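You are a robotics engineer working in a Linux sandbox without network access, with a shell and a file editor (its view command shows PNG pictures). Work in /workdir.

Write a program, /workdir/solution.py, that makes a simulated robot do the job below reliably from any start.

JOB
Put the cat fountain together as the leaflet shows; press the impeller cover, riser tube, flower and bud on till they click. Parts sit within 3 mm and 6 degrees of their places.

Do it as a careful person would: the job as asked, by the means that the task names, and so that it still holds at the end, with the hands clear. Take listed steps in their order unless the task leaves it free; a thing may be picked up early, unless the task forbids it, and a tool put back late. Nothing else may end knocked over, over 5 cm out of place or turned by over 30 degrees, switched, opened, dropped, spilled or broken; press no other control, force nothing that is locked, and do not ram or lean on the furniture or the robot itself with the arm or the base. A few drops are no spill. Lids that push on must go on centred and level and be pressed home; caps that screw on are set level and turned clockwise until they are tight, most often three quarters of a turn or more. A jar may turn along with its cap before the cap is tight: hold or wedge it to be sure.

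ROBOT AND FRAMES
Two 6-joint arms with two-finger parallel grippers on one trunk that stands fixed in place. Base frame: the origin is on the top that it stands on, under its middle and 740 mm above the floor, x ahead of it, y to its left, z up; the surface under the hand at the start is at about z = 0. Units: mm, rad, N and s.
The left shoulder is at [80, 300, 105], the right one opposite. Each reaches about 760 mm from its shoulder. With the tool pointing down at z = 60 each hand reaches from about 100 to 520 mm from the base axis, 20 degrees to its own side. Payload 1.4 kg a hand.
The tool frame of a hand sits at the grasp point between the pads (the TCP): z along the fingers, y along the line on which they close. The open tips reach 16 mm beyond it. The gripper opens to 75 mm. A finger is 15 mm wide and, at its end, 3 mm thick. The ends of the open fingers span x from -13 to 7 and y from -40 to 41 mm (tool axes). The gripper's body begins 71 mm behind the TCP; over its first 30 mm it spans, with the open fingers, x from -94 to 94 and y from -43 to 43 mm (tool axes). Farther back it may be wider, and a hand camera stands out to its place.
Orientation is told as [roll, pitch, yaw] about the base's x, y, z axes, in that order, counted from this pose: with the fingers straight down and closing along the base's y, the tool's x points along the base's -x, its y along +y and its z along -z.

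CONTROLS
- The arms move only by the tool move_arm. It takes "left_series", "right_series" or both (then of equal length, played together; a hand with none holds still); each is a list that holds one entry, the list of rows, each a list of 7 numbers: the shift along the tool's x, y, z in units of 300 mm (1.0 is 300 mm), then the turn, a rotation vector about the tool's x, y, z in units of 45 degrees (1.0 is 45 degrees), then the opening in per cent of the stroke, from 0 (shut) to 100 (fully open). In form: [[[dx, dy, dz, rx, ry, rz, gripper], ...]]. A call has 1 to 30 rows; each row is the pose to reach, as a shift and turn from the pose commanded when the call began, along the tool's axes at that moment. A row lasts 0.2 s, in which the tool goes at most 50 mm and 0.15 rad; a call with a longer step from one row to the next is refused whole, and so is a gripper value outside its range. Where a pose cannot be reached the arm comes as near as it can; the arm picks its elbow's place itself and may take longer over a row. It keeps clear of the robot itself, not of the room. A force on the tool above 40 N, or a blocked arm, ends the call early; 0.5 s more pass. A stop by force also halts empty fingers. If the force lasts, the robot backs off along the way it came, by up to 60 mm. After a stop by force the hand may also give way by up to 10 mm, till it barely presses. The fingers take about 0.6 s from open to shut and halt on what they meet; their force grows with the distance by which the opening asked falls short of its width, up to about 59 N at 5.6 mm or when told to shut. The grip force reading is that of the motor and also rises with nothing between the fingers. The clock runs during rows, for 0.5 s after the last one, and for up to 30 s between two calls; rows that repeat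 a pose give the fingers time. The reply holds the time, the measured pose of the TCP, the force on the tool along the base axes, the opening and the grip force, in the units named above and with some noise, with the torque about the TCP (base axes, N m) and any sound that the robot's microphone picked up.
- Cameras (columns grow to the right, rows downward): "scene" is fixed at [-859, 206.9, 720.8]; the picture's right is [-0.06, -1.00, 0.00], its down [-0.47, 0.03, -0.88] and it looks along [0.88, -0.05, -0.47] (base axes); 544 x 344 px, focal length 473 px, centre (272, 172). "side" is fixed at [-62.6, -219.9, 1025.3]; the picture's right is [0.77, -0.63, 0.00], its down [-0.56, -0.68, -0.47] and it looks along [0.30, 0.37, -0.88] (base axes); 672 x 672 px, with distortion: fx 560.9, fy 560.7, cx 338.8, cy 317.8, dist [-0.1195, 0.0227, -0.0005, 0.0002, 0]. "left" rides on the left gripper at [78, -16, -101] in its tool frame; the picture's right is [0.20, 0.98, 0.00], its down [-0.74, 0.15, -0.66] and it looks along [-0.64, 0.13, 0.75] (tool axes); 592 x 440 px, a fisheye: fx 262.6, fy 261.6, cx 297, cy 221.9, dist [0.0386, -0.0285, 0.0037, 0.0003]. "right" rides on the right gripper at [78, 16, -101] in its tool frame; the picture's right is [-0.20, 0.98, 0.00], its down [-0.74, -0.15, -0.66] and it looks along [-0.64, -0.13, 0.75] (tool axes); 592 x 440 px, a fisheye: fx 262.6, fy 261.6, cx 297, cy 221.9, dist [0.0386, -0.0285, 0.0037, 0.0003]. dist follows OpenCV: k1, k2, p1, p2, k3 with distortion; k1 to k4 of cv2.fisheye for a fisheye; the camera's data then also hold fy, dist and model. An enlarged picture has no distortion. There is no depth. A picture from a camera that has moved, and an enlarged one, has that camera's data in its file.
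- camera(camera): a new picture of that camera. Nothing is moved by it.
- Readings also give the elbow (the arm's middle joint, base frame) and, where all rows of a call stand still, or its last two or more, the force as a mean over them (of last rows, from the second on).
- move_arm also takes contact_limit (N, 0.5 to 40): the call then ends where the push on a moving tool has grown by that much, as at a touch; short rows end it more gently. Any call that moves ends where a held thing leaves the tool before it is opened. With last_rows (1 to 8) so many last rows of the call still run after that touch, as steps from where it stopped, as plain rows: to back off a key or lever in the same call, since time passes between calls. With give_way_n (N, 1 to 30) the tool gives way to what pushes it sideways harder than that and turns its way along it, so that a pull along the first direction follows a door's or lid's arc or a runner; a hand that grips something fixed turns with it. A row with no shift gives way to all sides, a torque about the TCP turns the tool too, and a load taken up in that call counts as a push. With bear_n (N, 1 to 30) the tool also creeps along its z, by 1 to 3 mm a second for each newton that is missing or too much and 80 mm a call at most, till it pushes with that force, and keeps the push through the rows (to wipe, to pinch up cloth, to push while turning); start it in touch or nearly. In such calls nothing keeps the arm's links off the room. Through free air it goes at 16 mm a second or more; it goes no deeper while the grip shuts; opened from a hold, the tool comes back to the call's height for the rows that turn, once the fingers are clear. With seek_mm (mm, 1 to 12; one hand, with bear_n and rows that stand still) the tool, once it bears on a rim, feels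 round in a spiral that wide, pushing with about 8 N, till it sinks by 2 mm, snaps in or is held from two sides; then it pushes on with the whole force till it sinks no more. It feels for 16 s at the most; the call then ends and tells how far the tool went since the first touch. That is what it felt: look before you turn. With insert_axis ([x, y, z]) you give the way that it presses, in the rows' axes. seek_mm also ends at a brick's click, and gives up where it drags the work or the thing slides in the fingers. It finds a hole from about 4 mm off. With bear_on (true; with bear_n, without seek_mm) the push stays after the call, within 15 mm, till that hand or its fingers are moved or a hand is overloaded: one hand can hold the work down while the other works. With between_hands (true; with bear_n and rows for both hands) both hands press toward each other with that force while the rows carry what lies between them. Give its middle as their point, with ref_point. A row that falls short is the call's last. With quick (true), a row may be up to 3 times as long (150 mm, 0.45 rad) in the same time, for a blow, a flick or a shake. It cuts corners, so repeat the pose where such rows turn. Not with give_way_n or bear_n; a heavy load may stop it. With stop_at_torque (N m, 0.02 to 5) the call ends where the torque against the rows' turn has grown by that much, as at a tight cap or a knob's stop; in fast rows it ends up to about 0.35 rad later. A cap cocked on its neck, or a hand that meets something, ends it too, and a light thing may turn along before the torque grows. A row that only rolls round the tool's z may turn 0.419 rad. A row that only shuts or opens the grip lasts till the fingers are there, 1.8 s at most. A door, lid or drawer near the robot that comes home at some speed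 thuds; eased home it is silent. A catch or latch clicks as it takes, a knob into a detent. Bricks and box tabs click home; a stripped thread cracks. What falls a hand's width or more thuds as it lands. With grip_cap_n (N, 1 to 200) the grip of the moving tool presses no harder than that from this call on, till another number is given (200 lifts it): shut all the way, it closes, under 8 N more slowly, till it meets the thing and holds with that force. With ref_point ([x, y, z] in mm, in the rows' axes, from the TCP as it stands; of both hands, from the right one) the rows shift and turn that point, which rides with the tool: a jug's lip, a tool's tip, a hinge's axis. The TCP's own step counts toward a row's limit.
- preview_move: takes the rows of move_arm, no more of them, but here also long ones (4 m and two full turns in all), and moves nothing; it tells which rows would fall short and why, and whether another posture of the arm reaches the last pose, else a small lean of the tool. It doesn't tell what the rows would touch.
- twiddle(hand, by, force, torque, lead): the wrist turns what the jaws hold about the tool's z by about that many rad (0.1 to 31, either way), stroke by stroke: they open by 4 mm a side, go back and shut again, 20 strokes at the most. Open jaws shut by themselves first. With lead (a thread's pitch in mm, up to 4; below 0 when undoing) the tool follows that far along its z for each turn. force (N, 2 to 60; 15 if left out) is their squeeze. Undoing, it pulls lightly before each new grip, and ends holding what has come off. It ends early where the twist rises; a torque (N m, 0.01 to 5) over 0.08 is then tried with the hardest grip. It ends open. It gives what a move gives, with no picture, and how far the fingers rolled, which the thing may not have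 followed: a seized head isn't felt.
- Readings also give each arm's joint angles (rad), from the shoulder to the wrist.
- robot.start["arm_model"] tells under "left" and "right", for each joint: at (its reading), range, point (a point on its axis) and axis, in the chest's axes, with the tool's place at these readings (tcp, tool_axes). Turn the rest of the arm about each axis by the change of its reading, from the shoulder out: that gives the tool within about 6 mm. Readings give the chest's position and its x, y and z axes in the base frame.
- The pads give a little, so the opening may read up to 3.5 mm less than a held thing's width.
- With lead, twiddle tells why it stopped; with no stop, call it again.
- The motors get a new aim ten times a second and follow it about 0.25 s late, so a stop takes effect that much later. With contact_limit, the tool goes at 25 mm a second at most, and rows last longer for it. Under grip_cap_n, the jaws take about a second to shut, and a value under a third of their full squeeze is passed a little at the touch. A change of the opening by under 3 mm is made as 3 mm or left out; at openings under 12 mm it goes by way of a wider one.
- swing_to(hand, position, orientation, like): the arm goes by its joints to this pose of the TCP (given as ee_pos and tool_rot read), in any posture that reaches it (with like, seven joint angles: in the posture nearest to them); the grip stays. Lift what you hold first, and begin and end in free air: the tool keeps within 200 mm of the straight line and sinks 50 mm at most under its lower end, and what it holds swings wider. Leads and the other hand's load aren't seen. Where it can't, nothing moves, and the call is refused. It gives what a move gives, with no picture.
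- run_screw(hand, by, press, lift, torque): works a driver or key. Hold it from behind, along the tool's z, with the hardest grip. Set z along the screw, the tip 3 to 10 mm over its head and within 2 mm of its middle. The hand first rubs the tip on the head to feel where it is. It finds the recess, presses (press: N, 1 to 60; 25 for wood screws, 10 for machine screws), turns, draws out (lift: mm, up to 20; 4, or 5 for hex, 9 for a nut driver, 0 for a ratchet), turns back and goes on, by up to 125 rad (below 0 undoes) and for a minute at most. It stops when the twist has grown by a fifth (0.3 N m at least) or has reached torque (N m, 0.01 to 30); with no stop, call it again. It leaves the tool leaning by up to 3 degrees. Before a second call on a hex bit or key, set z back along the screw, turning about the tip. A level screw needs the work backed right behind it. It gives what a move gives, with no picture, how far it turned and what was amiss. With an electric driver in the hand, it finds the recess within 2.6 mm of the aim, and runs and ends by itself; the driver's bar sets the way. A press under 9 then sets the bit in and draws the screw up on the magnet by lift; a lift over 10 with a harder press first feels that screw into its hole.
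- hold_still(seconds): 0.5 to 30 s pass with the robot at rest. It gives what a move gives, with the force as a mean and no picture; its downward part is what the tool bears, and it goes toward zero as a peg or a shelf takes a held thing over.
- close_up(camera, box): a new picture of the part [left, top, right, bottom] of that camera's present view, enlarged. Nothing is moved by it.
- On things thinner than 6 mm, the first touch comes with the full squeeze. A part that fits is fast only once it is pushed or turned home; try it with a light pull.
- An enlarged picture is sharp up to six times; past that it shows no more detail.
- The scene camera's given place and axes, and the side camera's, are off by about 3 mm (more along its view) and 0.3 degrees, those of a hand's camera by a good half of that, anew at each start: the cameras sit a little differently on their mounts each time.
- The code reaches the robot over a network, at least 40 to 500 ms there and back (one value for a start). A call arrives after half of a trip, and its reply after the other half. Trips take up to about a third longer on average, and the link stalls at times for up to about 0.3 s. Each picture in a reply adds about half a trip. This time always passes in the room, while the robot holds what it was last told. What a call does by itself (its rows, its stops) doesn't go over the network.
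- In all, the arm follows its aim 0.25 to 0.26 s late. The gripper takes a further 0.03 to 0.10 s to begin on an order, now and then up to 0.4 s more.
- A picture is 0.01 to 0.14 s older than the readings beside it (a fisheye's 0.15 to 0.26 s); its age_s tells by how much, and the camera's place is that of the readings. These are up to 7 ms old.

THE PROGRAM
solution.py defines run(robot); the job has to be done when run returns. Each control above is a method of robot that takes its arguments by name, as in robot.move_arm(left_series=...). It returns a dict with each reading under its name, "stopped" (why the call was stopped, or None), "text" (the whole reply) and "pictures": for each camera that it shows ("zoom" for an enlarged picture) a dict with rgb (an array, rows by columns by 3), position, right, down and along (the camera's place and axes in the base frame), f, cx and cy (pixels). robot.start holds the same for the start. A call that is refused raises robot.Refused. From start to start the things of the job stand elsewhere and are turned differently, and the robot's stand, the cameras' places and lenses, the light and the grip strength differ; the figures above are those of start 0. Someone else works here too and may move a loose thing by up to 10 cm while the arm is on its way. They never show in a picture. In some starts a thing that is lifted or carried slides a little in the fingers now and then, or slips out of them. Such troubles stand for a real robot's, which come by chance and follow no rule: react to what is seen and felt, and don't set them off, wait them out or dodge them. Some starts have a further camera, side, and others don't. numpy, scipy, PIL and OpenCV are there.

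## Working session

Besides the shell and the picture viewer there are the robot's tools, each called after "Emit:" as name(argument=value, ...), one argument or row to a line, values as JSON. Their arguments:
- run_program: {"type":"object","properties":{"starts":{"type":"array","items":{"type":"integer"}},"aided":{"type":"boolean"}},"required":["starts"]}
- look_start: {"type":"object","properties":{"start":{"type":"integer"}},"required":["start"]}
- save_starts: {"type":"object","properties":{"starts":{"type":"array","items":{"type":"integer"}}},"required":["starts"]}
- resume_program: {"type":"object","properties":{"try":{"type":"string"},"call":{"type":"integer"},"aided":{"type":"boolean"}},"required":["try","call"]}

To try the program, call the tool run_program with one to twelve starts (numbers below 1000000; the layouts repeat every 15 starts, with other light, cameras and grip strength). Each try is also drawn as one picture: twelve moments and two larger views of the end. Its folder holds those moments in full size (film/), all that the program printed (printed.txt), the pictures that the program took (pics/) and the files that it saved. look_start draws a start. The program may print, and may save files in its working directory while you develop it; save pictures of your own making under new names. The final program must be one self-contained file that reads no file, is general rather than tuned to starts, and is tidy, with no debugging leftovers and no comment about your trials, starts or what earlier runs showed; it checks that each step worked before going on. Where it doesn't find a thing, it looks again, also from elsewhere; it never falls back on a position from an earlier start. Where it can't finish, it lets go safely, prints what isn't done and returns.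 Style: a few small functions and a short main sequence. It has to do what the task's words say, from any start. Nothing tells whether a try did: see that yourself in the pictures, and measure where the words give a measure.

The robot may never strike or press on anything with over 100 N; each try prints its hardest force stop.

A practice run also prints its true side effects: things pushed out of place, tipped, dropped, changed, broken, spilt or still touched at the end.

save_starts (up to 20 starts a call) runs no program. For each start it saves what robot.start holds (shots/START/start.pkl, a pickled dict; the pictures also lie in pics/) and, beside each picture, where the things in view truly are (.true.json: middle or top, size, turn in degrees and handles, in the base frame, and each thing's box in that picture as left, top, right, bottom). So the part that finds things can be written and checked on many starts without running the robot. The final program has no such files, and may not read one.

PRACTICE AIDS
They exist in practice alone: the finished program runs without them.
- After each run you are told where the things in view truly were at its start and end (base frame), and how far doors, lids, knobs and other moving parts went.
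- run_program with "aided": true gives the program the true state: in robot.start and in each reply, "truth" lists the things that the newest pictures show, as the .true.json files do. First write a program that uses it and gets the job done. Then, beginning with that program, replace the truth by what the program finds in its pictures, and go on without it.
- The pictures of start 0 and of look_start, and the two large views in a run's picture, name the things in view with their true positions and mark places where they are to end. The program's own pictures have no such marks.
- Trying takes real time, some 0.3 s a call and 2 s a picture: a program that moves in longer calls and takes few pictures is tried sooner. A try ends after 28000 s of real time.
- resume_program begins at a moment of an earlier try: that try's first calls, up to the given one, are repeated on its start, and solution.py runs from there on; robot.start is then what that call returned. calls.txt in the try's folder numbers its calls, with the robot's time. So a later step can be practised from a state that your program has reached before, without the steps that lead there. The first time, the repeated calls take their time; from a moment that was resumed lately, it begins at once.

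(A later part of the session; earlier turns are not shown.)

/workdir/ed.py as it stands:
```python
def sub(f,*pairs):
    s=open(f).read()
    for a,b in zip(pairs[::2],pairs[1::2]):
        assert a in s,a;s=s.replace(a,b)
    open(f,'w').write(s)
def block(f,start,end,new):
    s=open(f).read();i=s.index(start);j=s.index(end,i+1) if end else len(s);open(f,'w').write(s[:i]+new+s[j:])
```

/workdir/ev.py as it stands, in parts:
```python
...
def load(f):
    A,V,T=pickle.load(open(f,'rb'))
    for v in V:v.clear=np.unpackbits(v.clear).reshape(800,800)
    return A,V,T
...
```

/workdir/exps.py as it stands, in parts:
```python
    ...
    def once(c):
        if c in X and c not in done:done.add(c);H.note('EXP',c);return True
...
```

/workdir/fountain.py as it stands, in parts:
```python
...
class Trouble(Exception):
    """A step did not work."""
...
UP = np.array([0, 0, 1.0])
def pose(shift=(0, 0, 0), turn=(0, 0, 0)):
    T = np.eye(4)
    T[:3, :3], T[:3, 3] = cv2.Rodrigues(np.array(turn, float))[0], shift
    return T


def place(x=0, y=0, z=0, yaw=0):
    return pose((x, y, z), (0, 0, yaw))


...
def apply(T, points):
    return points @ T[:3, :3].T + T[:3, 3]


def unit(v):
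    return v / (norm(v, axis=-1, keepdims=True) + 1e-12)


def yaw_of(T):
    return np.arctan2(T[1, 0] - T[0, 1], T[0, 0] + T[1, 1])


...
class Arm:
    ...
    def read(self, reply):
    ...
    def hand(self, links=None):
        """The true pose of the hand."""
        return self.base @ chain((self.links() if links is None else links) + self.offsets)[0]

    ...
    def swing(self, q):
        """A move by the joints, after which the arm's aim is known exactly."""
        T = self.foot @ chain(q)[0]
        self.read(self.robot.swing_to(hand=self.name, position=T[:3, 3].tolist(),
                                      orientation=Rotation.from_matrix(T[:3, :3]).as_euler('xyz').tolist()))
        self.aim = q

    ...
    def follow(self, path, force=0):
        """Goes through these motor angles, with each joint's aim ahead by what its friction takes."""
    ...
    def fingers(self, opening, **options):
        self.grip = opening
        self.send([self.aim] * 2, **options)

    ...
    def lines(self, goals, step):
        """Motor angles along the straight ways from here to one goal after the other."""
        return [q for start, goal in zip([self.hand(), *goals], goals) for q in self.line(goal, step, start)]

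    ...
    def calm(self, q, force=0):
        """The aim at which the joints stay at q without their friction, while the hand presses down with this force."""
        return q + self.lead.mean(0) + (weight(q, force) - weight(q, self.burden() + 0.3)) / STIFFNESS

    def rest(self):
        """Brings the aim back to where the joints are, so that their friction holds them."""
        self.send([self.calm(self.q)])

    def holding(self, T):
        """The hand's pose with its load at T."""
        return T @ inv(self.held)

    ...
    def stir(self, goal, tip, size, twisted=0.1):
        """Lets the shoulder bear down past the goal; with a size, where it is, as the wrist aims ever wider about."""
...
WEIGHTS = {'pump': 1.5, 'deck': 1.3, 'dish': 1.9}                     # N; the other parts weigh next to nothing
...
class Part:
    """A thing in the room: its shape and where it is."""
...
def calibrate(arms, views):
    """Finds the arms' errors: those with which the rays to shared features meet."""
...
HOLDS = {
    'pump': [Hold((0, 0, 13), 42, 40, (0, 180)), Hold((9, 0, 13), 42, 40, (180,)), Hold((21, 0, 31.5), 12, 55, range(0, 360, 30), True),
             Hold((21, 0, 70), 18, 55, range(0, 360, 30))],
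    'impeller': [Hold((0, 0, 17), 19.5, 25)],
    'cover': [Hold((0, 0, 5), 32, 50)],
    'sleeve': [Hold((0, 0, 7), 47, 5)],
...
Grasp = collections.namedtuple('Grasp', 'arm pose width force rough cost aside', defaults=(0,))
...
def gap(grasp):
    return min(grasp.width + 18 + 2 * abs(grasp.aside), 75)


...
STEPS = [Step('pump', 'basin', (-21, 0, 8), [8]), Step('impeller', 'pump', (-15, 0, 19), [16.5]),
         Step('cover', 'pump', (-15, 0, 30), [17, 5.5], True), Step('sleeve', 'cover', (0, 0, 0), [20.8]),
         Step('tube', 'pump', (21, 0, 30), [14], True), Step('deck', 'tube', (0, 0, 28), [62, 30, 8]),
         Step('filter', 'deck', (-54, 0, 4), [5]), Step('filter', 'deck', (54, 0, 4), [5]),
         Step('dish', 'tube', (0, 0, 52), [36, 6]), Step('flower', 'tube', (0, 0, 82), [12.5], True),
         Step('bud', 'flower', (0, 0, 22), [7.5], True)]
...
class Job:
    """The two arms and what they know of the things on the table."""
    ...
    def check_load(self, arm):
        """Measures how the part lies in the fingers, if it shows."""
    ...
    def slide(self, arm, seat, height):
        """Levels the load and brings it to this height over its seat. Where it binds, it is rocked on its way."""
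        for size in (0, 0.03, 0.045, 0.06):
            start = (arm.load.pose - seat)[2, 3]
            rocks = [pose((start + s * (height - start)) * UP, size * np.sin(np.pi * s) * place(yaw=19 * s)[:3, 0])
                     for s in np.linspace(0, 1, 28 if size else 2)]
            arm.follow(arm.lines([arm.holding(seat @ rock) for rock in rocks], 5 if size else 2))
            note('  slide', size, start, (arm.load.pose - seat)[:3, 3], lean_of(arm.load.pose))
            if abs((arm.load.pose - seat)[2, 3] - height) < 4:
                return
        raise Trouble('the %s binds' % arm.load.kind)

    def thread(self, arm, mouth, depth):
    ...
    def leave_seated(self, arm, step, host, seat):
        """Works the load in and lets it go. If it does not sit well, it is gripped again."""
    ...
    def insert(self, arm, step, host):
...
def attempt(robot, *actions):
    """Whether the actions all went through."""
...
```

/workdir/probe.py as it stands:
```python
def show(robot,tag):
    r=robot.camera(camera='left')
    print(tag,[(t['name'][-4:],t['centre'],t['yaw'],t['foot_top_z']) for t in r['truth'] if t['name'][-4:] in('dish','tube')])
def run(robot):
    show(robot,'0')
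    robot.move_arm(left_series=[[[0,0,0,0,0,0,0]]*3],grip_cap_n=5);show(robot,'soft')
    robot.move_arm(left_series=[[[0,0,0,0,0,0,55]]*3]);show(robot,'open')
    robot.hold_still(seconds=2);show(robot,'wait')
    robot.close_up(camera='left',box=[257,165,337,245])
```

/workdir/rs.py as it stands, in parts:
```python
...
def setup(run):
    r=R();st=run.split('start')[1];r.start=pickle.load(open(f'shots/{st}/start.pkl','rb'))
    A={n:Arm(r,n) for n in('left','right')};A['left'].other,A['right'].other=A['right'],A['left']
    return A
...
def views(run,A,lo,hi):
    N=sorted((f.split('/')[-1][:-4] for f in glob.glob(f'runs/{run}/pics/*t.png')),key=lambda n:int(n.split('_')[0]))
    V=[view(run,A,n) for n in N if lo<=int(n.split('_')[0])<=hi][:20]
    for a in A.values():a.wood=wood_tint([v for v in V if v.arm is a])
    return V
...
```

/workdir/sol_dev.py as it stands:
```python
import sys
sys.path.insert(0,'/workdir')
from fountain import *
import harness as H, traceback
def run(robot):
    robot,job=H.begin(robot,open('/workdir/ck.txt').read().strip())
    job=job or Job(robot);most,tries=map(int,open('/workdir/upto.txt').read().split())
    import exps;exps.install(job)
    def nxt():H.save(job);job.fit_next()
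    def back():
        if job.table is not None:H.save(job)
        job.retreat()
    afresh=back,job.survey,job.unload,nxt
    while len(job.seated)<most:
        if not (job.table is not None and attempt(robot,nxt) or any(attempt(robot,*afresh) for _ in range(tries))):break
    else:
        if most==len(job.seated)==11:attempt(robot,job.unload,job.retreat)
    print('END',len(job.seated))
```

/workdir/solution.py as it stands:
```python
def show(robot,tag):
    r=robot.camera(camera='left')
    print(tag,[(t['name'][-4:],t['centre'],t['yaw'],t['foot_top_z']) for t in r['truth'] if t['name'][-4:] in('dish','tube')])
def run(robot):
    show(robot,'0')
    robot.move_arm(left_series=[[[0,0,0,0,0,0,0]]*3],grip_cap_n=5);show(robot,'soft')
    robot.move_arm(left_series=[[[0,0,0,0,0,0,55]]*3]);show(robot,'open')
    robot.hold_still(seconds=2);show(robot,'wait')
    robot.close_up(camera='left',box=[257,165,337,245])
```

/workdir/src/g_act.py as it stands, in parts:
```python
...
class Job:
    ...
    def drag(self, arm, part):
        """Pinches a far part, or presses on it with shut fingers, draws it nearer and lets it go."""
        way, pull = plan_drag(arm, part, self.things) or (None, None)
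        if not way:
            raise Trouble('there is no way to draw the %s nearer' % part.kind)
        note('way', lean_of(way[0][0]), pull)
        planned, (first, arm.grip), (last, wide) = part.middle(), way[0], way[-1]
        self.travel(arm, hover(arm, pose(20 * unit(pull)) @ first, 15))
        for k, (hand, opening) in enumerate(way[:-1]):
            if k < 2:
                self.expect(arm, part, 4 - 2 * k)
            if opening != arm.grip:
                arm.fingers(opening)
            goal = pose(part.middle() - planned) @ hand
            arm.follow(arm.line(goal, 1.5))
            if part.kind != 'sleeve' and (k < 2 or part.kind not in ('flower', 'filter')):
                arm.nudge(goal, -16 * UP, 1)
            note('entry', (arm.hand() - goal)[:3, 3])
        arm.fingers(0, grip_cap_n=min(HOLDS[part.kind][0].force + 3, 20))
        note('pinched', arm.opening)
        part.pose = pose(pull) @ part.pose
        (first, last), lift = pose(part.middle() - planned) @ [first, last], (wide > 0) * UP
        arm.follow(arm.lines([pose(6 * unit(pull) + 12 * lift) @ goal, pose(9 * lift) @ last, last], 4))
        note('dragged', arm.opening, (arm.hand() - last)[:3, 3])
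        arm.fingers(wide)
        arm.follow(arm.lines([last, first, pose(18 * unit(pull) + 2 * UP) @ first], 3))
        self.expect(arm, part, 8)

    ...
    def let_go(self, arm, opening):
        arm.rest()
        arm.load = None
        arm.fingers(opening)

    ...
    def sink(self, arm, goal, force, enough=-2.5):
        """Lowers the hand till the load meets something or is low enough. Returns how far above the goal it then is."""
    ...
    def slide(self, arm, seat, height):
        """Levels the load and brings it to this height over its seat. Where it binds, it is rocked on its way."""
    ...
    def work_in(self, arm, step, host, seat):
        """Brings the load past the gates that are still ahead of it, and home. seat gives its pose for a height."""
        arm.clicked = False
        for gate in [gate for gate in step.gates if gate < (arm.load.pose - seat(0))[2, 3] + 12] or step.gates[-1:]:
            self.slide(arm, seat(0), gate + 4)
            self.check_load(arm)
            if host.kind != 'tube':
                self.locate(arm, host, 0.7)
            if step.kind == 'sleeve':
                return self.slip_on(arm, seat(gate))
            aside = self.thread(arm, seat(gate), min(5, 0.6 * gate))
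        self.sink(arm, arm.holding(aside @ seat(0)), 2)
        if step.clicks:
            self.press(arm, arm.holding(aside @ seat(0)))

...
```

Emit:
resume_program(
  try="055_start205",
  call=708,
  aided=true,
)

```text
start 205: the program ran to its end; ended at 1273 s after 8 calls; force stops 0; side effects: none; picture: runs/066_start205/film.png
truly, at the start (base frame, mm): fountain basin middle [394.0, 152.0, 48.0], turned 36.0 degrees; fountain pump middle [587.0, 516.0, 22.0], turned 19.0 degrees; pump impeller middle [476.0, -51.0, 14.0], turned -90.0 degrees; sponge sleeve middle [719.0, 282.0, 12.0], turned 148.0 degrees; filter deck middle [454.0, 403.0, 11.0], turned -64.0 degrees; carbon filter middle [137.0, -77.0, 8.0], turned 152.0 degrees; carbon filter middle [199.0, -146.0, 8.0], turned -84.0 degrees; drinking dish middle [216.0, 29.0, 13.0], turned -49.0 degrees; impeller cover middle [596.0, 272.0, 11.0], turned 107.0 degrees; riser tube middle [314.0, -87.0, 53.0], turned -136.0 degrees; flower spout middle [818.0, 459.0, 15.0], turned 116.0 degrees; flower bud middle [48.0, -75.0, 9.0], turned -84.0 degrees; drying stand middle [337.0, -64.0, 12.0], turned -136.0 degrees; leaflet middle [747.0, 53.0, 133.0], turned -135.0 degrees
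truly, at the end (base frame, mm): fountain basin middle [394.0, 152.0, 48.0], turned 36.0 degrees; filter deck middle [394.0, 151.0, 77.0], turned -144.0 degrees; carbon filter middle [349.0, 120.0, 78.0], turned -64.0 degrees; drinking dish middle [394.0, 151.0, 106.0], turned 36.0 degrees; riser tube middle [394.0, 152.0, 85.0], turned -99.0 degrees; flower spout middle [846.0, 480.0, 15.0], turned 119.0 degrees; flower bud middle [48.0, -75.0, 9.0], turned -84.0 degrees; drying stand middle [338.0, -66.0, 12.0], turned -134.0 degrees; leaflet middle [747.0, 53.0, 133.0], turned -135.0 degrees
0 [('dish', [394.0, 150.0, 131.0], 36.0, [118.0, 145.0]), ('tube', [394.0, 152.0, 85.0], -99.0, [38.0, 132.0])]
soft [('dish', [394.0, 150.0, 131.0], 36.0, [118.0, 145.0]), ('tube', [395.0, 152.0, 85.0], -99.0, [38.0, 132.0])]
open [('dish', [394.0, 151.0, 106.0], 36.0, [90.0, 122.0]), ('tube', [394.0, 152.0, 85.0], -99.0, [38.0, 132.0])]
wait [('dish', [394.0, 151.0, 106.0], 36.0, [90.0, 122.0]), ('tube', [394.0, 152.0, 85.0], -99.0, [38.0, 132.0])]
```

Emit:
save_starts(
  starts=[205],
)

```text
shots/205: start.pkl, pics/000_scene.true.json, pics/000_right.true.json, pics/000_left.true.json, pics/000_side.true.json
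```

```bash
cd /workdir && cp final_056.py solution.py
sed -n 60,150p src/b_arm.py; cat dev.py | head -50
```

```text
    """Postures from a to b, so close that one row gets from each to the next."""
    count = 1
    while True:
        steps = np.diff([chain(q)[0] for q in np.linspace(a, b, count + 1)], axis=0)
        size = max(norm(steps[:, :3, 3], axis=1).max() / 46, norm(steps[:, :3, :3], axis=(1, 2)).max() / 0.198) / pace
        if size < 1:
            return list(np.linspace(a, b, count + 1)[1:])
        count = int(count * size) + 1


def finger_points(opening, side):
    return np.array([(x, side * (opening / 2 + y), z) for z, edge, thick in FINGER
                     for x in np.linspace(-6, edge, 2 + edge // 12) for y in (0, thick)])


class Arm:
    """One arm: what it reads, what it was last told, and how far its readings are from the truth."""

    def __init__(self, robot, name):
        self.robot, self.name, self.side = robot, name, 1 if name == 'left' else -1
        self.foot, self.mirror = place(60, 300 * self.side), np.array([self.side, 1, 1, 1, self.side, self.side])
        self.lead, self.kick = np.zeros((2, 6)), KICK
        self.grip, self.load, self.grasp, self.held = 75, None, None, None
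        self.other, self.parked, self.wood, self.failures = None, None, None, []
        self.trailing, self.clicked = np.zeros(6), False
        self.read(robot.start)
        self.aim = self.first = self.trailing = self.q
        self.told_mount = inv(self.foot @ chain(self.q)[0]) @ camera_pose(self.lens())
        self.correct(np.zeros(len(ERRORS)))

    def correct(self, sizes):
        """Takes on these errors, each given in units of its usual spread."""
        e = (ERRORS[:, 0] + ERRORS[:, 1] * sizes).reshape(6, 3)
        self.offsets, self.mount = np.radians(e[2:4].ravel()), self.told_mount @ pose(e[4], np.radians(e[5]))
        self.base = self.foot @ pose(turn=np.radians(e[1]))
        self.base[:3, 3] += e[0] + (self.foot @ chain(self.first)[0] - self.hand(self.links(self.first)))[:3, 3]

    def read(self, reply):
        turn = Rotation.from_euler('xyz', reply[self.name + '_tool_rot']).as_rotvec()
        joints = np.array(reply[self.name + '_joint angles'])[[0, 1, 3, 4, 5, 6]] - np.radians([0, 0, 90, 90, 90, 0])
        joints *= [-self.side, 1, 1, 1, self.side, self.side]
        finer = angles(inv(self.foot) @ pose(reply[self.name + '_ee_pos'], turn))
        self.q = 0.7 * finer + 0.3 * joints if np.all(abs(finer - joints) < 0.008) else joints
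        self.trailing = np.clip(self.trailing, self.q - PLAY, self.q + PLAY)
        self.opening, self.reply = reply[self.name + '_opening'], reply
        self.clicked = self.clicked or 'snap' in reply['text'] or 'click' in reply['text']
        if self.load:
            self.load.pose = self.hand() @ self.held

    def links(self, q=None):
        """The angles of the links for these motor angles, or as they stand now."""
        return self.trailing + sag(self.q) if q is None else q + sag(q)

    def hand(self, links=None):
        """The true pose of the hand."""
        return self.base @ chain((self.links() if links is None else links) + self.offsets)[0]

    def solve(self, T, margin=0.03):
        """The motor angles that truly bring the hand to T, or None."""
        q = angles(inv(self.base) @ T) - self.offsets
        return q - sag(q) if np.all(q > LIMITS[0] + margin) and np.all(q < LIMITS[1] - margin) else None

    def hand_balls(self, opening):
        """Balls (x, y, z, radius) that fill the hand, in its own frame."""
        groups = [(finger_points(opening, 1), 0), (finger_points(opening, -1), 0), (grid((4, 32, 60, 86), (-33, 0, 33), [72]), 11),
                  (grid([44], [0], (105, 135, 166)), 32), (grid((-45, -5), [-8 * self.side], [125]), 20),
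                  (apply(self.mount, grid((-16, 0, 16), (-16, 16), (-29, 3))), 0)]
        return np.vstack([np.c_[points, radius + 3 * (points[:, 2] > 5)] for points, radius in groups])

    def arm_balls(self, q):
        """Balls that fill the arm from the shoulder to the wrist."""
        _, points, axes = chain(q + self.offsets)
        middles = [*np.linspace(points[1], points[2], 25)[[3, 5, 8, 12, 16, 20, 24]], *np.linspace(points[2], points[3], 7)[1:]]
        return np.c_[apply(self.base, np.array([*middles, points[4] + 60 * axes[4]])), [42] * 13 + [48]]

    def series(self, path, opening):
        """The rows that lead from the aim through these postures."""
        origin, scale = inv(chain(self.aim)[0]), np.array([-300, 300, -300, -np.pi / 4, np.pi / 4, -np.pi / 4])
        return {self.name + '_series': [[[*map(float, twist(origin @ chain(q)[0]) / scale), float(opening / 0.75)] for q in path]]}

    def allows(self, q, opening):
        """Whether the robot, which keeps well clear of itself, takes this posture with a little to spare."""
        T = chain(q)[0]
        if norm(apply(T, self.hand_balls(opening)[:, :3])[:, :2], axis=1).min() > 115:
            return True
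        path = [*np.linspace(self.aim, [q[0], *PARK[1:]], 5)[1:], angles(pose(-4 * unit(T[:3, 3])) @ T)]
        return 'no clear posture' not in self.robot.preview_move(**self.series(path, opening))['text']

    def swing(self, q):
        """A move by the joints, after which the arm's aim is known exactly."""
        T = self.foot @ chain(q)[0]
"""Development helpers: logging proxy and replay."""
import os,pickle,cv2,time,numpy as np,glob
np.set_printoptions(precision=2,suppress=True,linewidth=170)
cv2.setNumThreads(1)
def pack(r):
    r=dict(r);r['pictures']={k:{**p,'rgb':cv2.imencode('.jpg',np.ascontiguousarray(p['rgb'][...,::-1]),[cv2.IMWRITE_JPEG_QUALITY,96,cv2.IMWRITE_JPEG_SAMPLING_FACTOR,cv2.IMWRITE_JPEG_SAMPLING_FACTOR_444])[1]} for k,p in (r.get('pictures') or {}).items()};return r
def unpack(r):
    r=dict(r);r['pictures']={k:{**p,'rgb':cv2.imdecode(p['rgb'],1)[...,::-1].copy()} for k,p in r['pictures'].items()};return r
class Logged:
    def __init__(s,robot):
        s.robot=robot;s.start=robot.start;s.Refused=robot.Refused;s.n=0;s.truth={};s.keep('start',{},robot.start)
    def keep(s,name,kw,r):
        with open('log%02d.pkl'%(s.n//200),'ab') as f: pickle.dump((name,kw,pack(r) if isinstance(r,dict) else r),f)
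        if isinstance(r,dict) and r.get('truth') and r.get('pictures'):
            for n in {t['name'] for t in r['truth']}:
                new=[t for t in r['truth'] if t['name']==n];old=s.truth.get(n,[])
                s.truth[n]=new+sorted(old,key=lambda o:np.linalg.norm(np.subtract(o['centre'],new[0]['centre'])))[len(new):]
    def __getattr__(s,name):
        def call(**kw):
            s.n+=1
            try: r=getattr(s.robot,name)(**kw)
            except s.Refused as e: s.keep(name,kw,str(e));raise
            s.keep(name,kw,r);return r
        return call
def load(run):
    L=[]
    for fn in sorted(glob.glob(f'/workdir/runs/{run}/log??.pkl')):
        with open(fn,'rb') as f:
            while True:
                try:L.append(pickle.load(f))
                except EOFError:break
    return L
class End(BaseException):pass
class Replay:
    class Refused(Exception):pass
    def __init__(s,run): s.L=load(run);s.start=unpack(s.L[0][2]);s.n=0
    def __getattr__(s,name):
        def call(**kw):
            s.n+=1
            if s.n>=len(s.L) or s.L[s.n][0]!=name: raise End(f'{s.n} {name}')
            if isinstance(s.L[s.n][2],str): raise s.Refused(s.L[s.n][2])
            return unpack(s.L[s.n][2])
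        return call
NAMES={'fountain basin':'basin','fountain pump':'pump','pump impeller':'impeller','impeller cover':'cover','sponge sleeve':'sleeve','riser tube':'tube','filter deck':'deck','carbon filter':'filter','drinking dish':'dish','flower spout':'flower','flower bud':'bud','drying stand':'stand','leaflet':'leaflet'}
def truths(L):
    out=[]
    for _,_,r in L:
        for t in (r.get('truth') or []) if isinstance(r,dict) and r.get('pictures') else []:
            n=NAMES.get(t['name'],t['name']);out=[o for o in out if o[0]!=n or n=='filter' and np.linalg.norm(np.subtract(o[1]['centre'],t['centre']))>30]+[(n,t)]
    return out
```

```bash
cd /workdir && export OMP_NUM_THREADS=1 && cat > t57.py <<'E'
from rs import *
run='055_start205';A=setup(run);V=views(run,A,1,62);print(len(V),calibrate(list(A.values()),V));pickle.dump(A,open('a205.pkl','wb'))
E
python t57.py; cat > probe.py <<'E'
import sys,pickle;sys.path.insert(0,'/workdir')
import rs
from fountain import *
class W:
    def __init__(s,r,st):s.r,s.start=r,st
    def __getattr__(s,n):return getattr(s.r,n)
def run(robot):
    mode=open('/workdir/mode.txt').read().strip()
    arm=pickle.load(open('/workdir/a205.pkl','rb'))['left'];arm.robot=W(robot,arm.robot.start);arm.read(robot.start);arm.grip=0
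    def show(tag):
        r=robot.camera(camera='left')
        print(tag,arm.hand()[:3,3],arm.reply['left_ft_force'],arm.reply['left_torque'],[(t['centre'],t['foot_top_z']) for t in r['truth'] if t['name'][-4:] in('dish','tube')])
    T=arm.hand();mid=apply(T,np.array([0,0,-8.]))
    arm.load=Part('dish',place(*mid[:2],mid[2]-20,np.radians(36)));arm.held=inv(T)@arm.load.pose;arm.grasp=Grasp(arm,inv(arm.held),32,55,0,0)
    seat=place(z=-29)@arm.load.pose
    arm.swing(arm.calm(arm.q));show('0')
    if 'p' in mode:
        arm.follow(arm.lines([arm.holding(seat@place(z=z)) for z in(29,10)],2));show('plain')
    if 's' in mode:
        for size in(5,9):
            arm.rest();arm.stir(arm.hand(),arm.held[:3,3],size);show('stir')
    if 'o' in mode:
      for size in (1.5,3):
        start=(arm.load.pose-seat)[2,3]
        arm.follow(arm.lines([arm.holding(seat@pose((start+s*(10-start))*UP+size*np.sin(np.pi*s)**.5*place(yaw=19*s)[:3,0])) for s in np.linspace(0,1,28)],5));show('orbit')
E
cp probe.py solution.py; echo pso > mode.txt
```

```text
20 3510
```

Emit:
resume_program(
  try="055_start205",
  call=707,
  aided=true,
)

```text
start 205: the program ran to its end; ended at 1296 s after 15 calls; force stops 0; side effects: cf dish is still touched; picture: runs/068_start205/film.png
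truly, at the start (base frame, mm): fountain basin middle [394.0, 152.0, 48.0], turned 36.0 degrees; fountain pump middle [587.0, 516.0, 22.0], turned 19.0 degrees; pump impeller middle [476.0, -51.0, 14.0], turned -90.0 degrees; sponge sleeve middle [719.0, 282.0, 12.0], turned 148.0 degrees; filter deck middle [454.0, 403.0, 11.0], turned -64.0 degrees; carbon filter middle [137.0, -77.0, 8.0], turned 152.0 degrees; carbon filter middle [199.0, -146.0, 8.0], turned -84.0 degrees; drinking dish middle [216.0, 29.0, 13.0], turned -49.0 degrees; impeller cover middle [596.0, 272.0, 11.0], turned 107.0 degrees; riser tube middle [314.0, -87.0, 53.0], turned -136.0 degrees; flower spout middle [818.0, 459.0, 15.0], turned 116.0 degrees; flower bud middle [48.0, -75.0, 9.0], turned -84.0 degrees; drying stand middle [337.0, -64.0, 12.0], turned -136.0 degrees; leaflet middle [747.0, 53.0, 133.0], turned -135.0 degrees
truly, at the end (base frame, mm): fountain basin middle [394.0, 152.0, 48.0], turned 36.0 degrees; filter deck middle [394.0, 151.0, 77.0], turned -144.0 degrees; carbon filter middle [349.0, 120.0, 78.0], turned -64.0 degrees; drinking dish middle [393.0, 151.0, 110.0], turned 36.0 degrees; riser tube middle [394.0, 151.0, 85.0], turned -99.0 degrees; flower spout middle [846.0, 480.0, 15.0], turned 119.0 degrees; flower bud middle [48.0, -75.0, 9.0], turned -84.0 degrees; drying stand middle [338.0, -66.0, 12.0], turned -134.0 degrees; leaflet middle [747.0, 53.0, 133.0], turned -135.0 degrees
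0 [391.5 150.5 147.1] [-0.5, -0.2, -2.2] [-0.01, 0.05, -0.01] [([394.0, 150.0, 132.0], [119.0, 144.0]), ([394.0, 152.0, 85.0], [38.0, 132.0])]
plain [390.8 151.5 145.8] [5.7, -2.1, 10.0] [0.23, 0.25, 0.0] [([394.0, 151.0, 131.0], [118.0, 144.0]), ([394.0, 152.0, 85.0], [38.0, 132.0])]
stir [390.7 151.5 145.5] [-5.3, 2.9, -0.6] [0.08, 0.09, -0.07] [([394.0, 150.0, 131.0], [118.0, 144.0]), ([394.0, 152.0, 85.0], [38.0, 132.0])]
stir [391.5 151.4 139.7] [-1.2, 0.9, -1.4] [-0.01, -0.05, -0.04] [([394.0, 150.0, 125.0], [110.0, 139.0]), ([394.0, 152.0, 85.0], [38.0, 132.0])]
orbit [391.6 151.1 127. ] [7.5, -2.5, 0.5] [0.0, 0.08, -0.05] [([393.0, 150.0, 111.0], [93.0, 129.0]), ([394.0, 152.0, 85.0], [38.0, 132.0])]
orbit [390.9 151.8 125.7] [7.1, -1.9, 0.6] [0.04, 0.08, -0.06] [([393.0, 151.0, 110.0], [91.0, 128.0]), ([394.0, 151.0, 85.0], [38.0, 132.0])]
```

```bash
cd /workdir && cat > e1.py <<'E'
from ed import sub
sub('src/g_act.py','''Where it binds, it is rocked on its way."""''','''Where it binds, it is stirred loose and rocked on its way."""''',
'''                return
        raise Trouble('the %s binds' ''','''                return
            arm.rest()
            arm.stir(arm.hand(), arm.held[:3, 3], 9)
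            self.check_load(arm)
        raise Trouble('the %s binds' ''')
E
PYTHONPATH=. python e1.py && ./build.sh && cat > probe.py <<'E'
import sys,pickle;sys.path.insert(0,'/workdir')
import rs,fountain as F
from fountain import *
class W:
    def __init__(s,r,st):s.r,s.start=r,st
    def __getattr__(s,n):return getattr(s.r,n)
def run(robot):
    mode=open('/workdir/mode.txt').read().strip()
    A=pickle.load(open('/workdir/a205.pkl','rb'));arm=A['left'];arm.robot=W(robot,arm.robot.start);arm.read(robot.start);arm.grip=0
    def show(tag,*w):
        r=robot.camera(camera='left')
        print(tag,*w[:1],arm.opening,[(t['centre'],t['foot_top_z']) for t in r['truth'] if t['name'][-4:] in(('dish','tube') if robot.start['time_s']>999 else ('pout',))])
    if robot.start['time_s']<999:
        cap,up,step=eval(mode);arm.grip=28
        goal=place(z=-3)@arm.hand();arm.swing(arm.calm(arm.q));pull=np.array([-141,-29.5,0]);last=pose(pull+3*UP)@goal
        arm.fingers(0,grip_cap_n=cap);show('pinch')
        attempt(robot,lambda:arm.follow(arm.lines([pose(6*unit(pull)+up*UP)@goal,pose((up-3)*UP)@last,last],step)));show('end')
        return
    T=arm.hand();mid=apply(T,np.array([0,0,-8.]))
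    arm.load=Part('dish',place(*mid[:2],mid[2]-20,np.radians(36)));arm.held=inv(T)@arm.load.pose;arm.grasp=Grasp(arm,inv(arm.held),32,55,0,0)
    job=Job.__new__(Job);job.arms=list(A.values());job.things=[arm.load];job.sightings=9;job.unseated=[]
    arm.swing(arm.calm(arm.q));job.check_load(arm);job.check_load(arm);arm.grasp=Grasp(arm,inv(arm.held),32,55,0,0)
    S=place(*arm.load.pose[:2,3],arm.load.pose[2,3]-29,yaw_of(arm.load.pose))
    job.basin=Part('basin',S@place(z=-90));tube=Part('tube',S@place(z=-52));job.seated=[tube];job.things+=[job.basin,tube]
    F.note=lambda tag,*w:tag in('  slide','  dip','off','held') and show(tag,*w)
    print(attempt(robot,lambda:job.leave_seated(arm,STEPS[8]._replace(gates=[6]),tube,lambda h:S@place(z=h))))
E
cp probe.py solution.py; echo "20,12,4" > mode.txt
```

```text
(no output)
```

Emit:
resume_program(
  try="055_start205",
  call=707,
  aided=true,
)

```text
start 205: the program ran to its end; ended at 1332 s after 29 calls; force stops 0; side effects: cf dish is still touched; picture: runs/069_start205/film.png
truly, at the start (base frame, mm): fountain basin middle [394.0, 152.0, 48.0], turned 36.0 degrees; fountain pump middle [587.0, 516.0, 22.0], turned 19.0 degrees; pump impeller middle [476.0, -51.0, 14.0], turned -90.0 degrees; sponge sleeve middle [719.0, 282.0, 12.0], turned 148.0 degrees; filter deck middle [454.0, 403.0, 11.0], turned -64.0 degrees; carbon filter middle [137.0, -77.0, 8.0], turned 152.0 degrees; carbon filter middle [199.0, -146.0, 8.0], turned -84.0 degrees; drinking dish middle [216.0, 29.0, 13.0], turned -49.0 degrees; impeller cover middle [596.0, 272.0, 11.0], turned 107.0 degrees; riser tube middle [314.0, -87.0, 53.0], turned -136.0 degrees; flower spout middle [818.0, 459.0, 15.0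], turned 116.0 degrees; flower bud middle [48.0, -75.0, 9.0], turned -84.0 degrees; drying stand middle [337.0, -64.0, 12.0], turned -136.0 degrees; leaflet middle [747.0, 53.0, 133.0], turned -135.0 degrees
truly, at the end (base frame, mm): fountain basin middle [394.0, 152.0, 48.0], turned 36.0 degrees; filter deck middle [395.0, 151.0, 77.0], turned -144.0 degrees; carbon filter middle [350.0, 120.0, 78.0], turned -63.0 degrees; drinking dish middle [394.0, 149.0, 118.0], turned 34.0 degrees; riser tube middle [395.0, 151.0, 85.0], turned -100.0 degrees; flower spout middle [846.0, 480.0, 15.0], turned 119.0 degrees; flower bud middle [48.0, -75.0, 9.0], turned -84.0 degrees; drying stand middle [338.0, -66.0, 12.0], turned -134.0 degrees; leaflet middle [747.0, 53.0, 133.0], turned -135.0 degrees
  slide 0 31.2 [([393.0, 151.0, 132.0], [118.0, 145.0]), ([394.0, 152.0, 85.0], [38.0, 132.0])]
held [ 0.4 -0.1  0.1  0.1  2.1 -0.1] 31.2 [([393.0, 151.0, 131.0], [118.0, 145.0]), ([394.0, 152.0, 85.0], [38.0, 132.0])]
  slide 0.03 31.2 [([394.0, 150.0, 131.0], [118.0, 144.0]), ([395.0, 152.0, 85.0], [38.0, 132.0])]
held [ 0.3  0.2  0.  -0.   2.5 -0.4] 31.2 [([393.0, 150.0, 125.0], [109.0, 140.0]), ([394.0, 151.0, 85.0], [38.0, 132.0])]
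  slide 0.045 31.2 [([394.0, 149.0, 119.0], [106.0, 132.0]), ([394.0, 151.0, 85.0], [38.0, 132.0])]
held [-0.  -0.1 -0.2 -0.1  1.3 -0.2] 31.2 [([394.0, 150.0, 119.0], [105.0, 132.0]), ([395.0, 151.0, 85.0], [38.0, 132.0])]
  slide 0.06 31.2 [([394.0, 149.0, 119.0], [105.0, 132.0]), ([394.0, 150.0, 85.0], [38.0, 132.0])]
held [ 0.3 -0.1  0.2 -0.2  1.5 -0.7] 31.2 [([394.0, 149.0, 119.0], [105.0, 132.0]), ([395.0, 151.0, 85.0], [38.0, 132.0])]
Setback: the dish binds
False
```

Emit:
resume_program(
  try="055_start205",
  call=60,
  aided=true,
)

```text
start 205: the program ran to its end; ended at 173 s after 6 calls; force stops 0; side effects: cf flower is still touched; picture: runs/070_start205/film.png
truly, at the start (base frame, mm): fountain basin middle [394.0, 152.0, 48.0], turned 36.0 degrees; fountain pump middle [587.0, 516.0, 22.0], turned 19.0 degrees; pump impeller middle [476.0, -51.0, 14.0], turned -90.0 degrees; sponge sleeve middle [719.0, 282.0, 12.0], turned 148.0 degrees; filter deck middle [454.0, 403.0, 11.0], turned -64.0 degrees; carbon filter middle [137.0, -77.0, 8.0], turned 152.0 degrees; carbon filter middle [199.0, -146.0, 8.0], turned -84.0 degrees; drinking dish middle [216.0, 29.0, 13.0], turned -49.0 degrees; impeller cover middle [596.0, 272.0, 11.0], turned 107.0 degrees; riser tube middle [314.0, -87.0, 53.0], turned -136.0 degrees; flower spout middle [818.0, 459.0, 15.0], turned 116.0 degrees; flower bud middle [48.0, -75.0, 9.0], turned -84.0 degrees; drying stand middle [337.0, -64.0, 12.0], turned -136.0 degrees; leaflet middle [747.0, 53.0, 133.0], turned -135.0 degrees
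truly, at the end (base frame, mm): fountain basin middle [394.0, 152.0, 48.0], turned 36.0 degrees; fountain pump middle [587.0, 516.0, 22.0], turned 19.0 degrees; pump impeller middle [476.0, -51.0, 14.0], turned -90.0 degrees; sponge sleeve middle [719.0, 282.0, 12.0], turned 148.0 degrees; filter deck middle [454.0, 403.0, 11.0], turned -64.0 degrees; carbon filter middle [137.0, -77.0, 8.0], turned 152.0 degrees; carbon filter middle [199.0, -146.0, 8.0], turned -84.0 degrees; drinking dish middle [216.0, 29.0, 13.0], turned -49.0 degrees; impeller cover middle [596.0, 272.0, 11.0], turned 107.0 degrees; riser tube middle [314.0, -87.0, 53.0], turned -136.0 degrees; flower spout middle [689.0, 430.0, 18.0], turned 116.0 degrees; flower bud middle [48.0, -75.0, 9.0], turned -84.0 degrees; leaflet middle [747.0, 53.0, 133.0], turned -135.0 degrees; drying stand middle [337.0, -64.0, 12.0], turned -136.0 degrees
pinch 11.0 [([821.0, 460.0, 15.0], [-1.0, 31.0])]
end 9.1 [([689.0, 430.0, 18.0], [-5.0, 41.0])]
```

```bash
cd /workdir && cat > e1.py <<'E'
from ed import sub
sub('src/g_act.py','''"""Levels the load and brings it to this height over its seat. Where it binds, it is stirred loose and rocked on its way."""''',
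'''"""Levels the load and brings it to this height over its seat, rocking it where it binds. Returns whether it got there."""''',
'''                return
            arm.rest()
            arm.stir(arm.hand(), arm.held[:3, 3], 9)
            self.check_load(arm)
        raise Trouble('the %s binds' % arm.load.kind)
''','''                return True
        return False

    def let_slide(self, arm, step, seat):
        """Lets a load that binds on its host slide down by itself, and follows it with the open fingers."""
        if (arm.load.pose - seat)[2, 3] > step.gates[0] - 4:
            raise Trouble('the %s is held up by something' % arm.load.kind)
        self.let_go(arm, gap(arm.grasp))
        self.sink(arm, arm.holding(seat), 0.5, 4)
''',
'''            self.slide(arm, seat(0), gate + 4)
''','''            if not self.slide(arm, seat(0), gate + 4):
                return self.let_slide(arm, step, seat(0))
''')
E
PYTHONPATH=. python e1.py && ./build.sh && sed -i "s/goal=place(z=-3)@arm.hand();arm.swing(arm.calm(arm.q));/goal=place(-4,-2,-6)@arm.hand();arm.aim=arm.calm(arm.solve(goal,0))+friction(arm.q)*[0,1,-1,0,0,0];/; s/arm.fingers(0,grip_cap_n=cap);show('pinch')/arm.grip=0;cap==20 or arm.fingers(0,grip_cap_n=cap)/" probe.py && cp probe.py solution.py
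```

```text
(no output)
```

Emit:
resume_program(
  try="055_start205",
  call=707,
  aided=true,
)

```text
start 205: the program ran to its end; ended at 1297 s after 14 calls; force stops 0; side effects: cf dish is still touched; picture: runs/071_start205/film.png
truly, at the start (base frame, mm): fountain basin middle [394.0, 152.0, 48.0], turned 36.0 degrees; fountain pump middle [587.0, 516.0, 22.0], turned 19.0 degrees; pump impeller middle [476.0, -51.0, 14.0], turned -90.0 degrees; sponge sleeve middle [719.0, 282.0, 12.0], turned 148.0 degrees; filter deck middle [454.0, 403.0, 11.0], turned -64.0 degrees; carbon filter middle [137.0, -77.0, 8.0], turned 152.0 degrees; carbon filter middle [199.0, -146.0, 8.0], turned -84.0 degrees; drinking dish middle [216.0, 29.0, 13.0], turned -49.0 degrees; impeller cover middle [596.0, 272.0, 11.0], turned 107.0 degrees; riser tube middle [314.0, -87.0, 53.0], turned -136.0 degrees; flower spout middle [818.0, 459.0, 15.0], turned 116.0 degrees; flower bud middle [48.0, -75.0, 9.0], turned -84.0 degrees; drying stand middle [337.0, -64.0, 12.0], turned -136.0 degrees; leaflet middle [747.0, 53.0, 133.0], turned -135.0 degrees
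truly, at the end (base frame, mm): fountain basin middle [394.0, 152.0, 48.0], turned 36.0 degrees; filter deck middle [395.0, 152.0, 77.0], turned -144.0 degrees; carbon filter middle [350.0, 120.0, 78.0], turned -63.0 degrees; drinking dish middle [394.0, 149.0, 130.0], turned 36.0 degrees; riser tube middle [394.0, 151.0, 85.0], turned -99.0 degrees; flower spout middle [846.0, 480.0, 15.0], turned 119.0 degrees; flower bud middle [48.0, -75.0, 9.0], turned -84.0 degrees; drying stand middle [338.0, -66.0, 12.0], turned -134.0 degrees; leaflet middle [747.0, 53.0, 133.0], turned -135.0 degrees
  slide 0 31.2 [([394.0, 151.0, 131.0], [118.0, 144.0]), ([394.0, 152.0, 85.0], [38.0, 132.0])]
  slide 0.03 31.2 [([394.0, 150.0, 131.0], [118.0, 144.0]), ([394.0, 152.0, 85.0], [38.0, 132.0])]
  slide 0.045 31.2 [([395.0, 150.0, 131.0], [117.0, 144.0]), ([395.0, 151.0, 85.0], [38.0, 132.0])]
  slide 0.06 31.2 [([394.0, 149.0, 130.0], [116.0, 143.0]), ([394.0, 151.0, 85.0], [38.0, 132.0])]
Setback: the dish is held up by something
False
```

Emit:
resume_program(
  try="055_start205",
  call=61,
  aided=true,
)

```text
start 205: the program ran to its end; ended at 164 s after 3 calls; force stops 0; side effects: cf flower is still touched; picture: runs/072_start205/film.png
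truly, at the start (base frame, mm): fountain basin middle [394.0, 152.0, 48.0], turned 36.0 degrees; fountain pump middle [587.0, 516.0, 22.0], turned 19.0 degrees; pump impeller middle [476.0, -51.0, 14.0], turned -90.0 degrees; sponge sleeve middle [719.0, 282.0, 12.0], turned 148.0 degrees; filter deck middle [454.0, 403.0, 11.0], turned -64.0 degrees; carbon filter middle [137.0, -77.0, 8.0], turned 152.0 degrees; carbon filter middle [199.0, -146.0, 8.0], turned -84.0 degrees; drinking dish middle [216.0, 29.0, 13.0], turned -49.0 degrees; impeller cover middle [596.0, 272.0, 11.0], turned 107.0 degrees; riser tube middle [314.0, -87.0, 53.0], turned -136.0 degrees; flower spout middle [818.0, 459.0, 15.0], turned 116.0 degrees; flower bud middle [48.0, -75.0, 9.0], turned -84.0 degrees; drying stand middle [337.0, -64.0, 12.0], turned -136.0 degrees; leaflet middle [747.0, 53.0, 133.0], turned -135.0 degrees
truly, at the end (base frame, mm): fountain basin middle [394.0, 152.0, 48.0], turned 36.0 degrees; fountain pump middle [587.0, 516.0, 22.0], turned 19.0 degrees; pump impeller middle [476.0, -51.0, 14.0], turned -90.0 degrees; sponge sleeve middle [719.0, 282.0, 12.0], turned 148.0 degrees; filter deck middle [454.0, 403.0, 11.0], turned -64.0 degrees; carbon filter middle [137.0, -77.0, 8.0], turned 152.0 degrees; carbon filter middle [199.0, -146.0, 8.0], turned -84.0 degrees; drinking dish middle [216.0, 29.0, 13.0], turned -49.0 degrees; impeller cover middle [596.0, 272.0, 11.0], turned 107.0 degrees; riser tube middle [314.0, -87.0, 53.0], turned -136.0 degrees; flower spout middle [815.0, 459.0, 25.0], turned 116.0 degrees; flower bud middle [48.0, -75.0, 9.0], turned -84.0 degrees; leaflet middle [747.0, 53.0, 133.0], turned -135.0 degrees; drying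 stand middle [337.0, -64.0, 12.0], turned -136.0 degrees
Setback: the left arm falls short
end 9.1 [([815.0, 459.0, 25.0], [0.0, 50.0])]
```

```bash
cd /workdir && grep -n "^WEIGHTS" src/*.py; sed -i "s/gates=\[6\]/gates=[62,6]/; s/goal=place(-4,-2,-6)@arm.hand();arm.aim=arm.calm(arm.solve(goal,0))+friction(arm.q)\*\[0,1,-1,0,0,0\];/goal=place(z=-3)@arm.hand();arm.swing(arm.calm(arm.q));/; s/arm.grip=0;cap==20 or arm.fingers(0,grip_cap_n=cap)/arm.fingers(0,grip_cap_n=cap);show('pinch')/" probe.py && cp probe.py solution.py; echo "8,12,4" > mode.txt
```

```text
src/c_parts.py:41:WEIGHTS = {'pump': 1.5, 'deck': 1.3, 'dish': 1.9}                     # N; the other parts weigh next to nothing
```

Emit:
resume_program(
  try="055_start205",
  call=707,
  aided=true,
)

```text
start 205: the program ran to its end; ended at 1312 s after 24 calls; force stops 0; side effects: none; picture: runs/073_start205/film.png
truly, at the start (base frame, mm): fountain basin middle [394.0, 152.0, 48.0], turned 36.0 degrees; fountain pump middle [587.0, 516.0, 22.0], turned 19.0 degrees; pump impeller middle [476.0, -51.0, 14.0], turned -90.0 degrees; sponge sleeve middle [719.0, 282.0, 12.0], turned 148.0 degrees; filter deck middle [454.0, 403.0, 11.0], turned -64.0 degrees; carbon filter middle [137.0, -77.0, 8.0], turned 152.0 degrees; carbon filter middle [199.0, -146.0, 8.0], turned -84.0 degrees; drinking dish middle [216.0, 29.0, 13.0], turned -49.0 degrees; impeller cover middle [596.0, 272.0, 11.0], turned 107.0 degrees; riser tube middle [314.0, -87.0, 53.0], turned -136.0 degrees; flower spout middle [818.0, 459.0, 15.0], turned 116.0 degrees; flower bud middle [48.0, -75.0, 9.0], turned -84.0 degrees; drying stand middle [337.0, -64.0, 12.0], turned -136.0 degrees; leaflet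 middle [747.0, 53.0, 133.0], turned -135.0 degrees
truly, at the end (base frame, mm): fountain basin middle [394.0, 152.0, 48.0], turned 36.0 degrees; filter deck middle [395.0, 152.0, 77.0], turned -144.0 degrees; carbon filter middle [350.0, 120.0, 78.0], turned -63.0 degrees; drinking dish middle [393.0, 151.0, 103.0], turned 36.0 degrees; riser tube middle [394.0, 151.0, 85.0], turned -99.0 degrees; flower spout middle [846.0, 480.0, 15.0], turned 119.0 degrees; flower bud middle [48.0, -75.0, 9.0], turned -84.0 degrees; drying stand middle [338.0, -66.0, 12.0], turned -134.0 degrees; leaflet middle [747.0, 53.0, 133.0], turned -135.0 degrees
  slide 0 31.2 [([394.0, 151.0, 131.0], [118.0, 145.0]), ([394.0, 152.0, 85.0], [38.0, 132.0])]
  slide 0.03 31.2 [([394.0, 150.0, 131.0], [118.0, 144.0]), ([394.0, 152.0, 85.0], [38.0, 132.0])]
  slide 0.045 31.2 [([394.0, 150.0, 131.0], [118.0, 144.0]), ([394.0, 151.0, 85.0], [38.0, 132.0])]
  slide 0.06 31.2 [([394.0, 149.0, 130.0], [116.0, 144.0]), ([394.0, 151.0, 85.0], [38.0, 132.0])]
off [ 0.4  2.4 -0.4  0.   0.4  0.7] 50.4 [([393.0, 151.0, 103.0], [90.0, 115.0]), ([394.0, 151.0, 85.0], [38.0, 132.0])]
True
```

Emit:
resume_program(
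  try="055_start205",
  call=60,
  aided=true,
)

```text
start 205: the program ran to its end; ended at 174 s after 6 calls; force stops 0; side effects: cf flower is still touched; picture: runs/074_start205/film.png
truly, at the start (base frame, mm): fountain basin middle [394.0, 152.0, 48.0], turned 36.0 degrees; fountain pump middle [587.0, 516.0, 22.0], turned 19.0 degrees; pump impeller middle [476.0, -51.0, 14.0], turned -90.0 degrees; sponge sleeve middle [719.0, 282.0, 12.0], turned 148.0 degrees; filter deck middle [454.0, 403.0, 11.0], turned -64.0 degrees; carbon filter middle [137.0, -77.0, 8.0], turned 152.0 degrees; carbon filter middle [199.0, -146.0, 8.0], turned -84.0 degrees; drinking dish middle [216.0, 29.0, 13.0], turned -49.0 degrees; impeller cover middle [596.0, 272.0, 11.0], turned 107.0 degrees; riser tube middle [314.0, -87.0, 53.0], turned -136.0 degrees; flower spout middle [818.0, 459.0, 15.0], turned 116.0 degrees; flower bud middle [48.0, -75.0, 9.0], turned -84.0 degrees; drying stand middle [337.0, -64.0, 12.0], turned -136.0 degrees; leaflet middle [747.0, 53.0, 133.0], turned -135.0 degrees
truly, at the end (base frame, mm): fountain basin middle [394.0, 152.0, 48.0], turned 36.0 degrees; fountain pump middle [587.0, 516.0, 22.0], turned 19.0 degrees; pump impeller middle [476.0, -51.0, 14.0], turned -90.0 degrees; sponge sleeve middle [719.0, 282.0, 12.0], turned 148.0 degrees; filter deck middle [454.0, 403.0, 11.0], turned -64.0 degrees; carbon filter middle [137.0, -77.0, 8.0], turned 152.0 degrees; carbon filter middle [199.0, -146.0, 8.0], turned -84.0 degrees; drinking dish middle [216.0, 29.0, 13.0], turned -49.0 degrees; impeller cover middle [596.0, 272.0, 11.0], turned 107.0 degrees; riser tube middle [314.0, -87.0, 53.0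], turned -136.0 degrees; flower spout middle [689.0, 429.0, 18.0], turned 114.0 degrees; flower bud middle [48.0, -75.0, 9.0], turned -84.0 degrees; leaflet middle [747.0, 53.0, 133.0], turned -135.0 degrees; drying stand middle [337.0, -64.0, 12.0], turned -136.0 degrees
pinch 11.8 [([821.0, 459.0, 15.0], [0.0, 29.0])]
end 9.6 [([689.0, 429.0, 18.0], [-4.0, 40.0])]
```

```bash
cd /workdir && cat > e1.py <<'E'
from ed import sub
sub('src/g_act.py','grip_cap_n=min(HOLDS[part.kind][0].force + 3, 20)','grip_cap_n=20 if part.kind in WEIGHTS else 8')
E
PYTHONPATH=. python e1.py && ./build.sh; ls runs | grep -E "^05[23]"; grep "== deck" runs/05[23]*/out.txt | head; ls runs/053*/ck*.pkl | head -30 | tr '\n' ' '; head -30 exps.py
```

```text
052_start13
052_start28
052_start43
053_start178
053_start58
runs/053_start178/ck048.pkl runs/053_start58/ck048.pkl """dev only: provoked troubles"""
import os,numpy as np,fountain as F,harness as H
from fountain import *
def install(job):
    N=int(os.getcwd().split('start')[-1]);X=eval(open('/workdir/exp.txt').read()).get(N,'');done=set();slide=Job.slide;nxt=Job.fit_next
    def once(c):
        if c in X and c not in done:done.add(c);H.note('EXP',c);return True
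    def slide2(s,arm,seat,h):
        on=arm.load.kind=='deck' and h==34
        if on and once('t'):
            z=(arm.load.pose-seat)[2,3];R=pose(turn=.06*place(yaw=N*2.4)[:3,0])
            arm.follow(arm.lines([arm.holding(seat@place(z=k)@R) for k in(z,h)],2));H.note('tilted',(arm.load.pose-seat)[:3,3],lean_of(arm.load.pose))
        slide(s,arm,seat,h)
        if on and once('w'):raise Trouble('provoked')
        if on and once('s'):slide(s,arm,seat,72);raise Trouble('provoked')
    def nxt2(s):
        if X.startswith('far'):
            f=max(s.loose('filter'),key=lambda t:remoteness(s.arms,t));a=s.arms[1];pd=F.plan_drag
            fh=F.far_holds
            for t in eval(X[3:]):
                F.far_holds=lambda p:[(w,c+5*abs(lean_of(w[0][0])-t)) for w,c in fh(p)];H.note('EXP',t)
                def pd2(*w):
                    r=pd(*w);return r and (r[0],45*unit(r[1]))
                F.plan_drag=pd2
                try:s.drag(a,f)
                except Trouble as e:H.note('TROUBLE',e);s.retreat();s.survey();f=max(s.loose('filter'),key=lambda t:t.pose[1,3])
            s.seated=[0]*12;return
        if len(s.seated)==3 and once('c') or len(s.seated)==5 and once('u'):
            p=s.seated[-1];a=next(a for a in s.arms if abs(a.q-PARK*a.mirror).max()>.1);T=best_turn(a.grasp,p,p.pose.copy(),20,s.things)[1]
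            s.travel(a,hover(a,T,40));a.follow(a.line(T,5));a.fingers(0,grip_cap_n=50)
```

```bash
cd /workdir && cat > e1.py <<'E'
from ed import sub
sub('exps.py',"        slide(s,arm,seat,h)\n","        if on and once('L') or arm.load.kind=='dish' and h==10 and once('M'):return False\n        ok=slide(s,arm,seat,h)\n",
"slide(s,arm,seat,72);raise Trouble('provoked')\n","slide(s,arm,seat,72);raise Trouble('provoked')\n        return ok\n")
E
PYTHONPATH=. python e1.py; echo "{160:'LM',206:'LM',202:'LM'}" > exp.txt; echo "11 3" > upto.txt; cp sol_dev.py solution.py; cat lg.sh
```

```text
#!/bin/bash
sed 's/  */ /g; s/\.0\([],]\)/\1/g; s/\[ /[/g; s/,//g; s/\. / /g; s/ \[\]//; s/ \]/]/g; s/\([[ -]\)0\./\1./g' runs/$1/out.txt | awk -v a=${2:-0} -v b=${3:-99999} '$1+0>0{n=$1} n>=a && n<=b' | cut -c1-150
```

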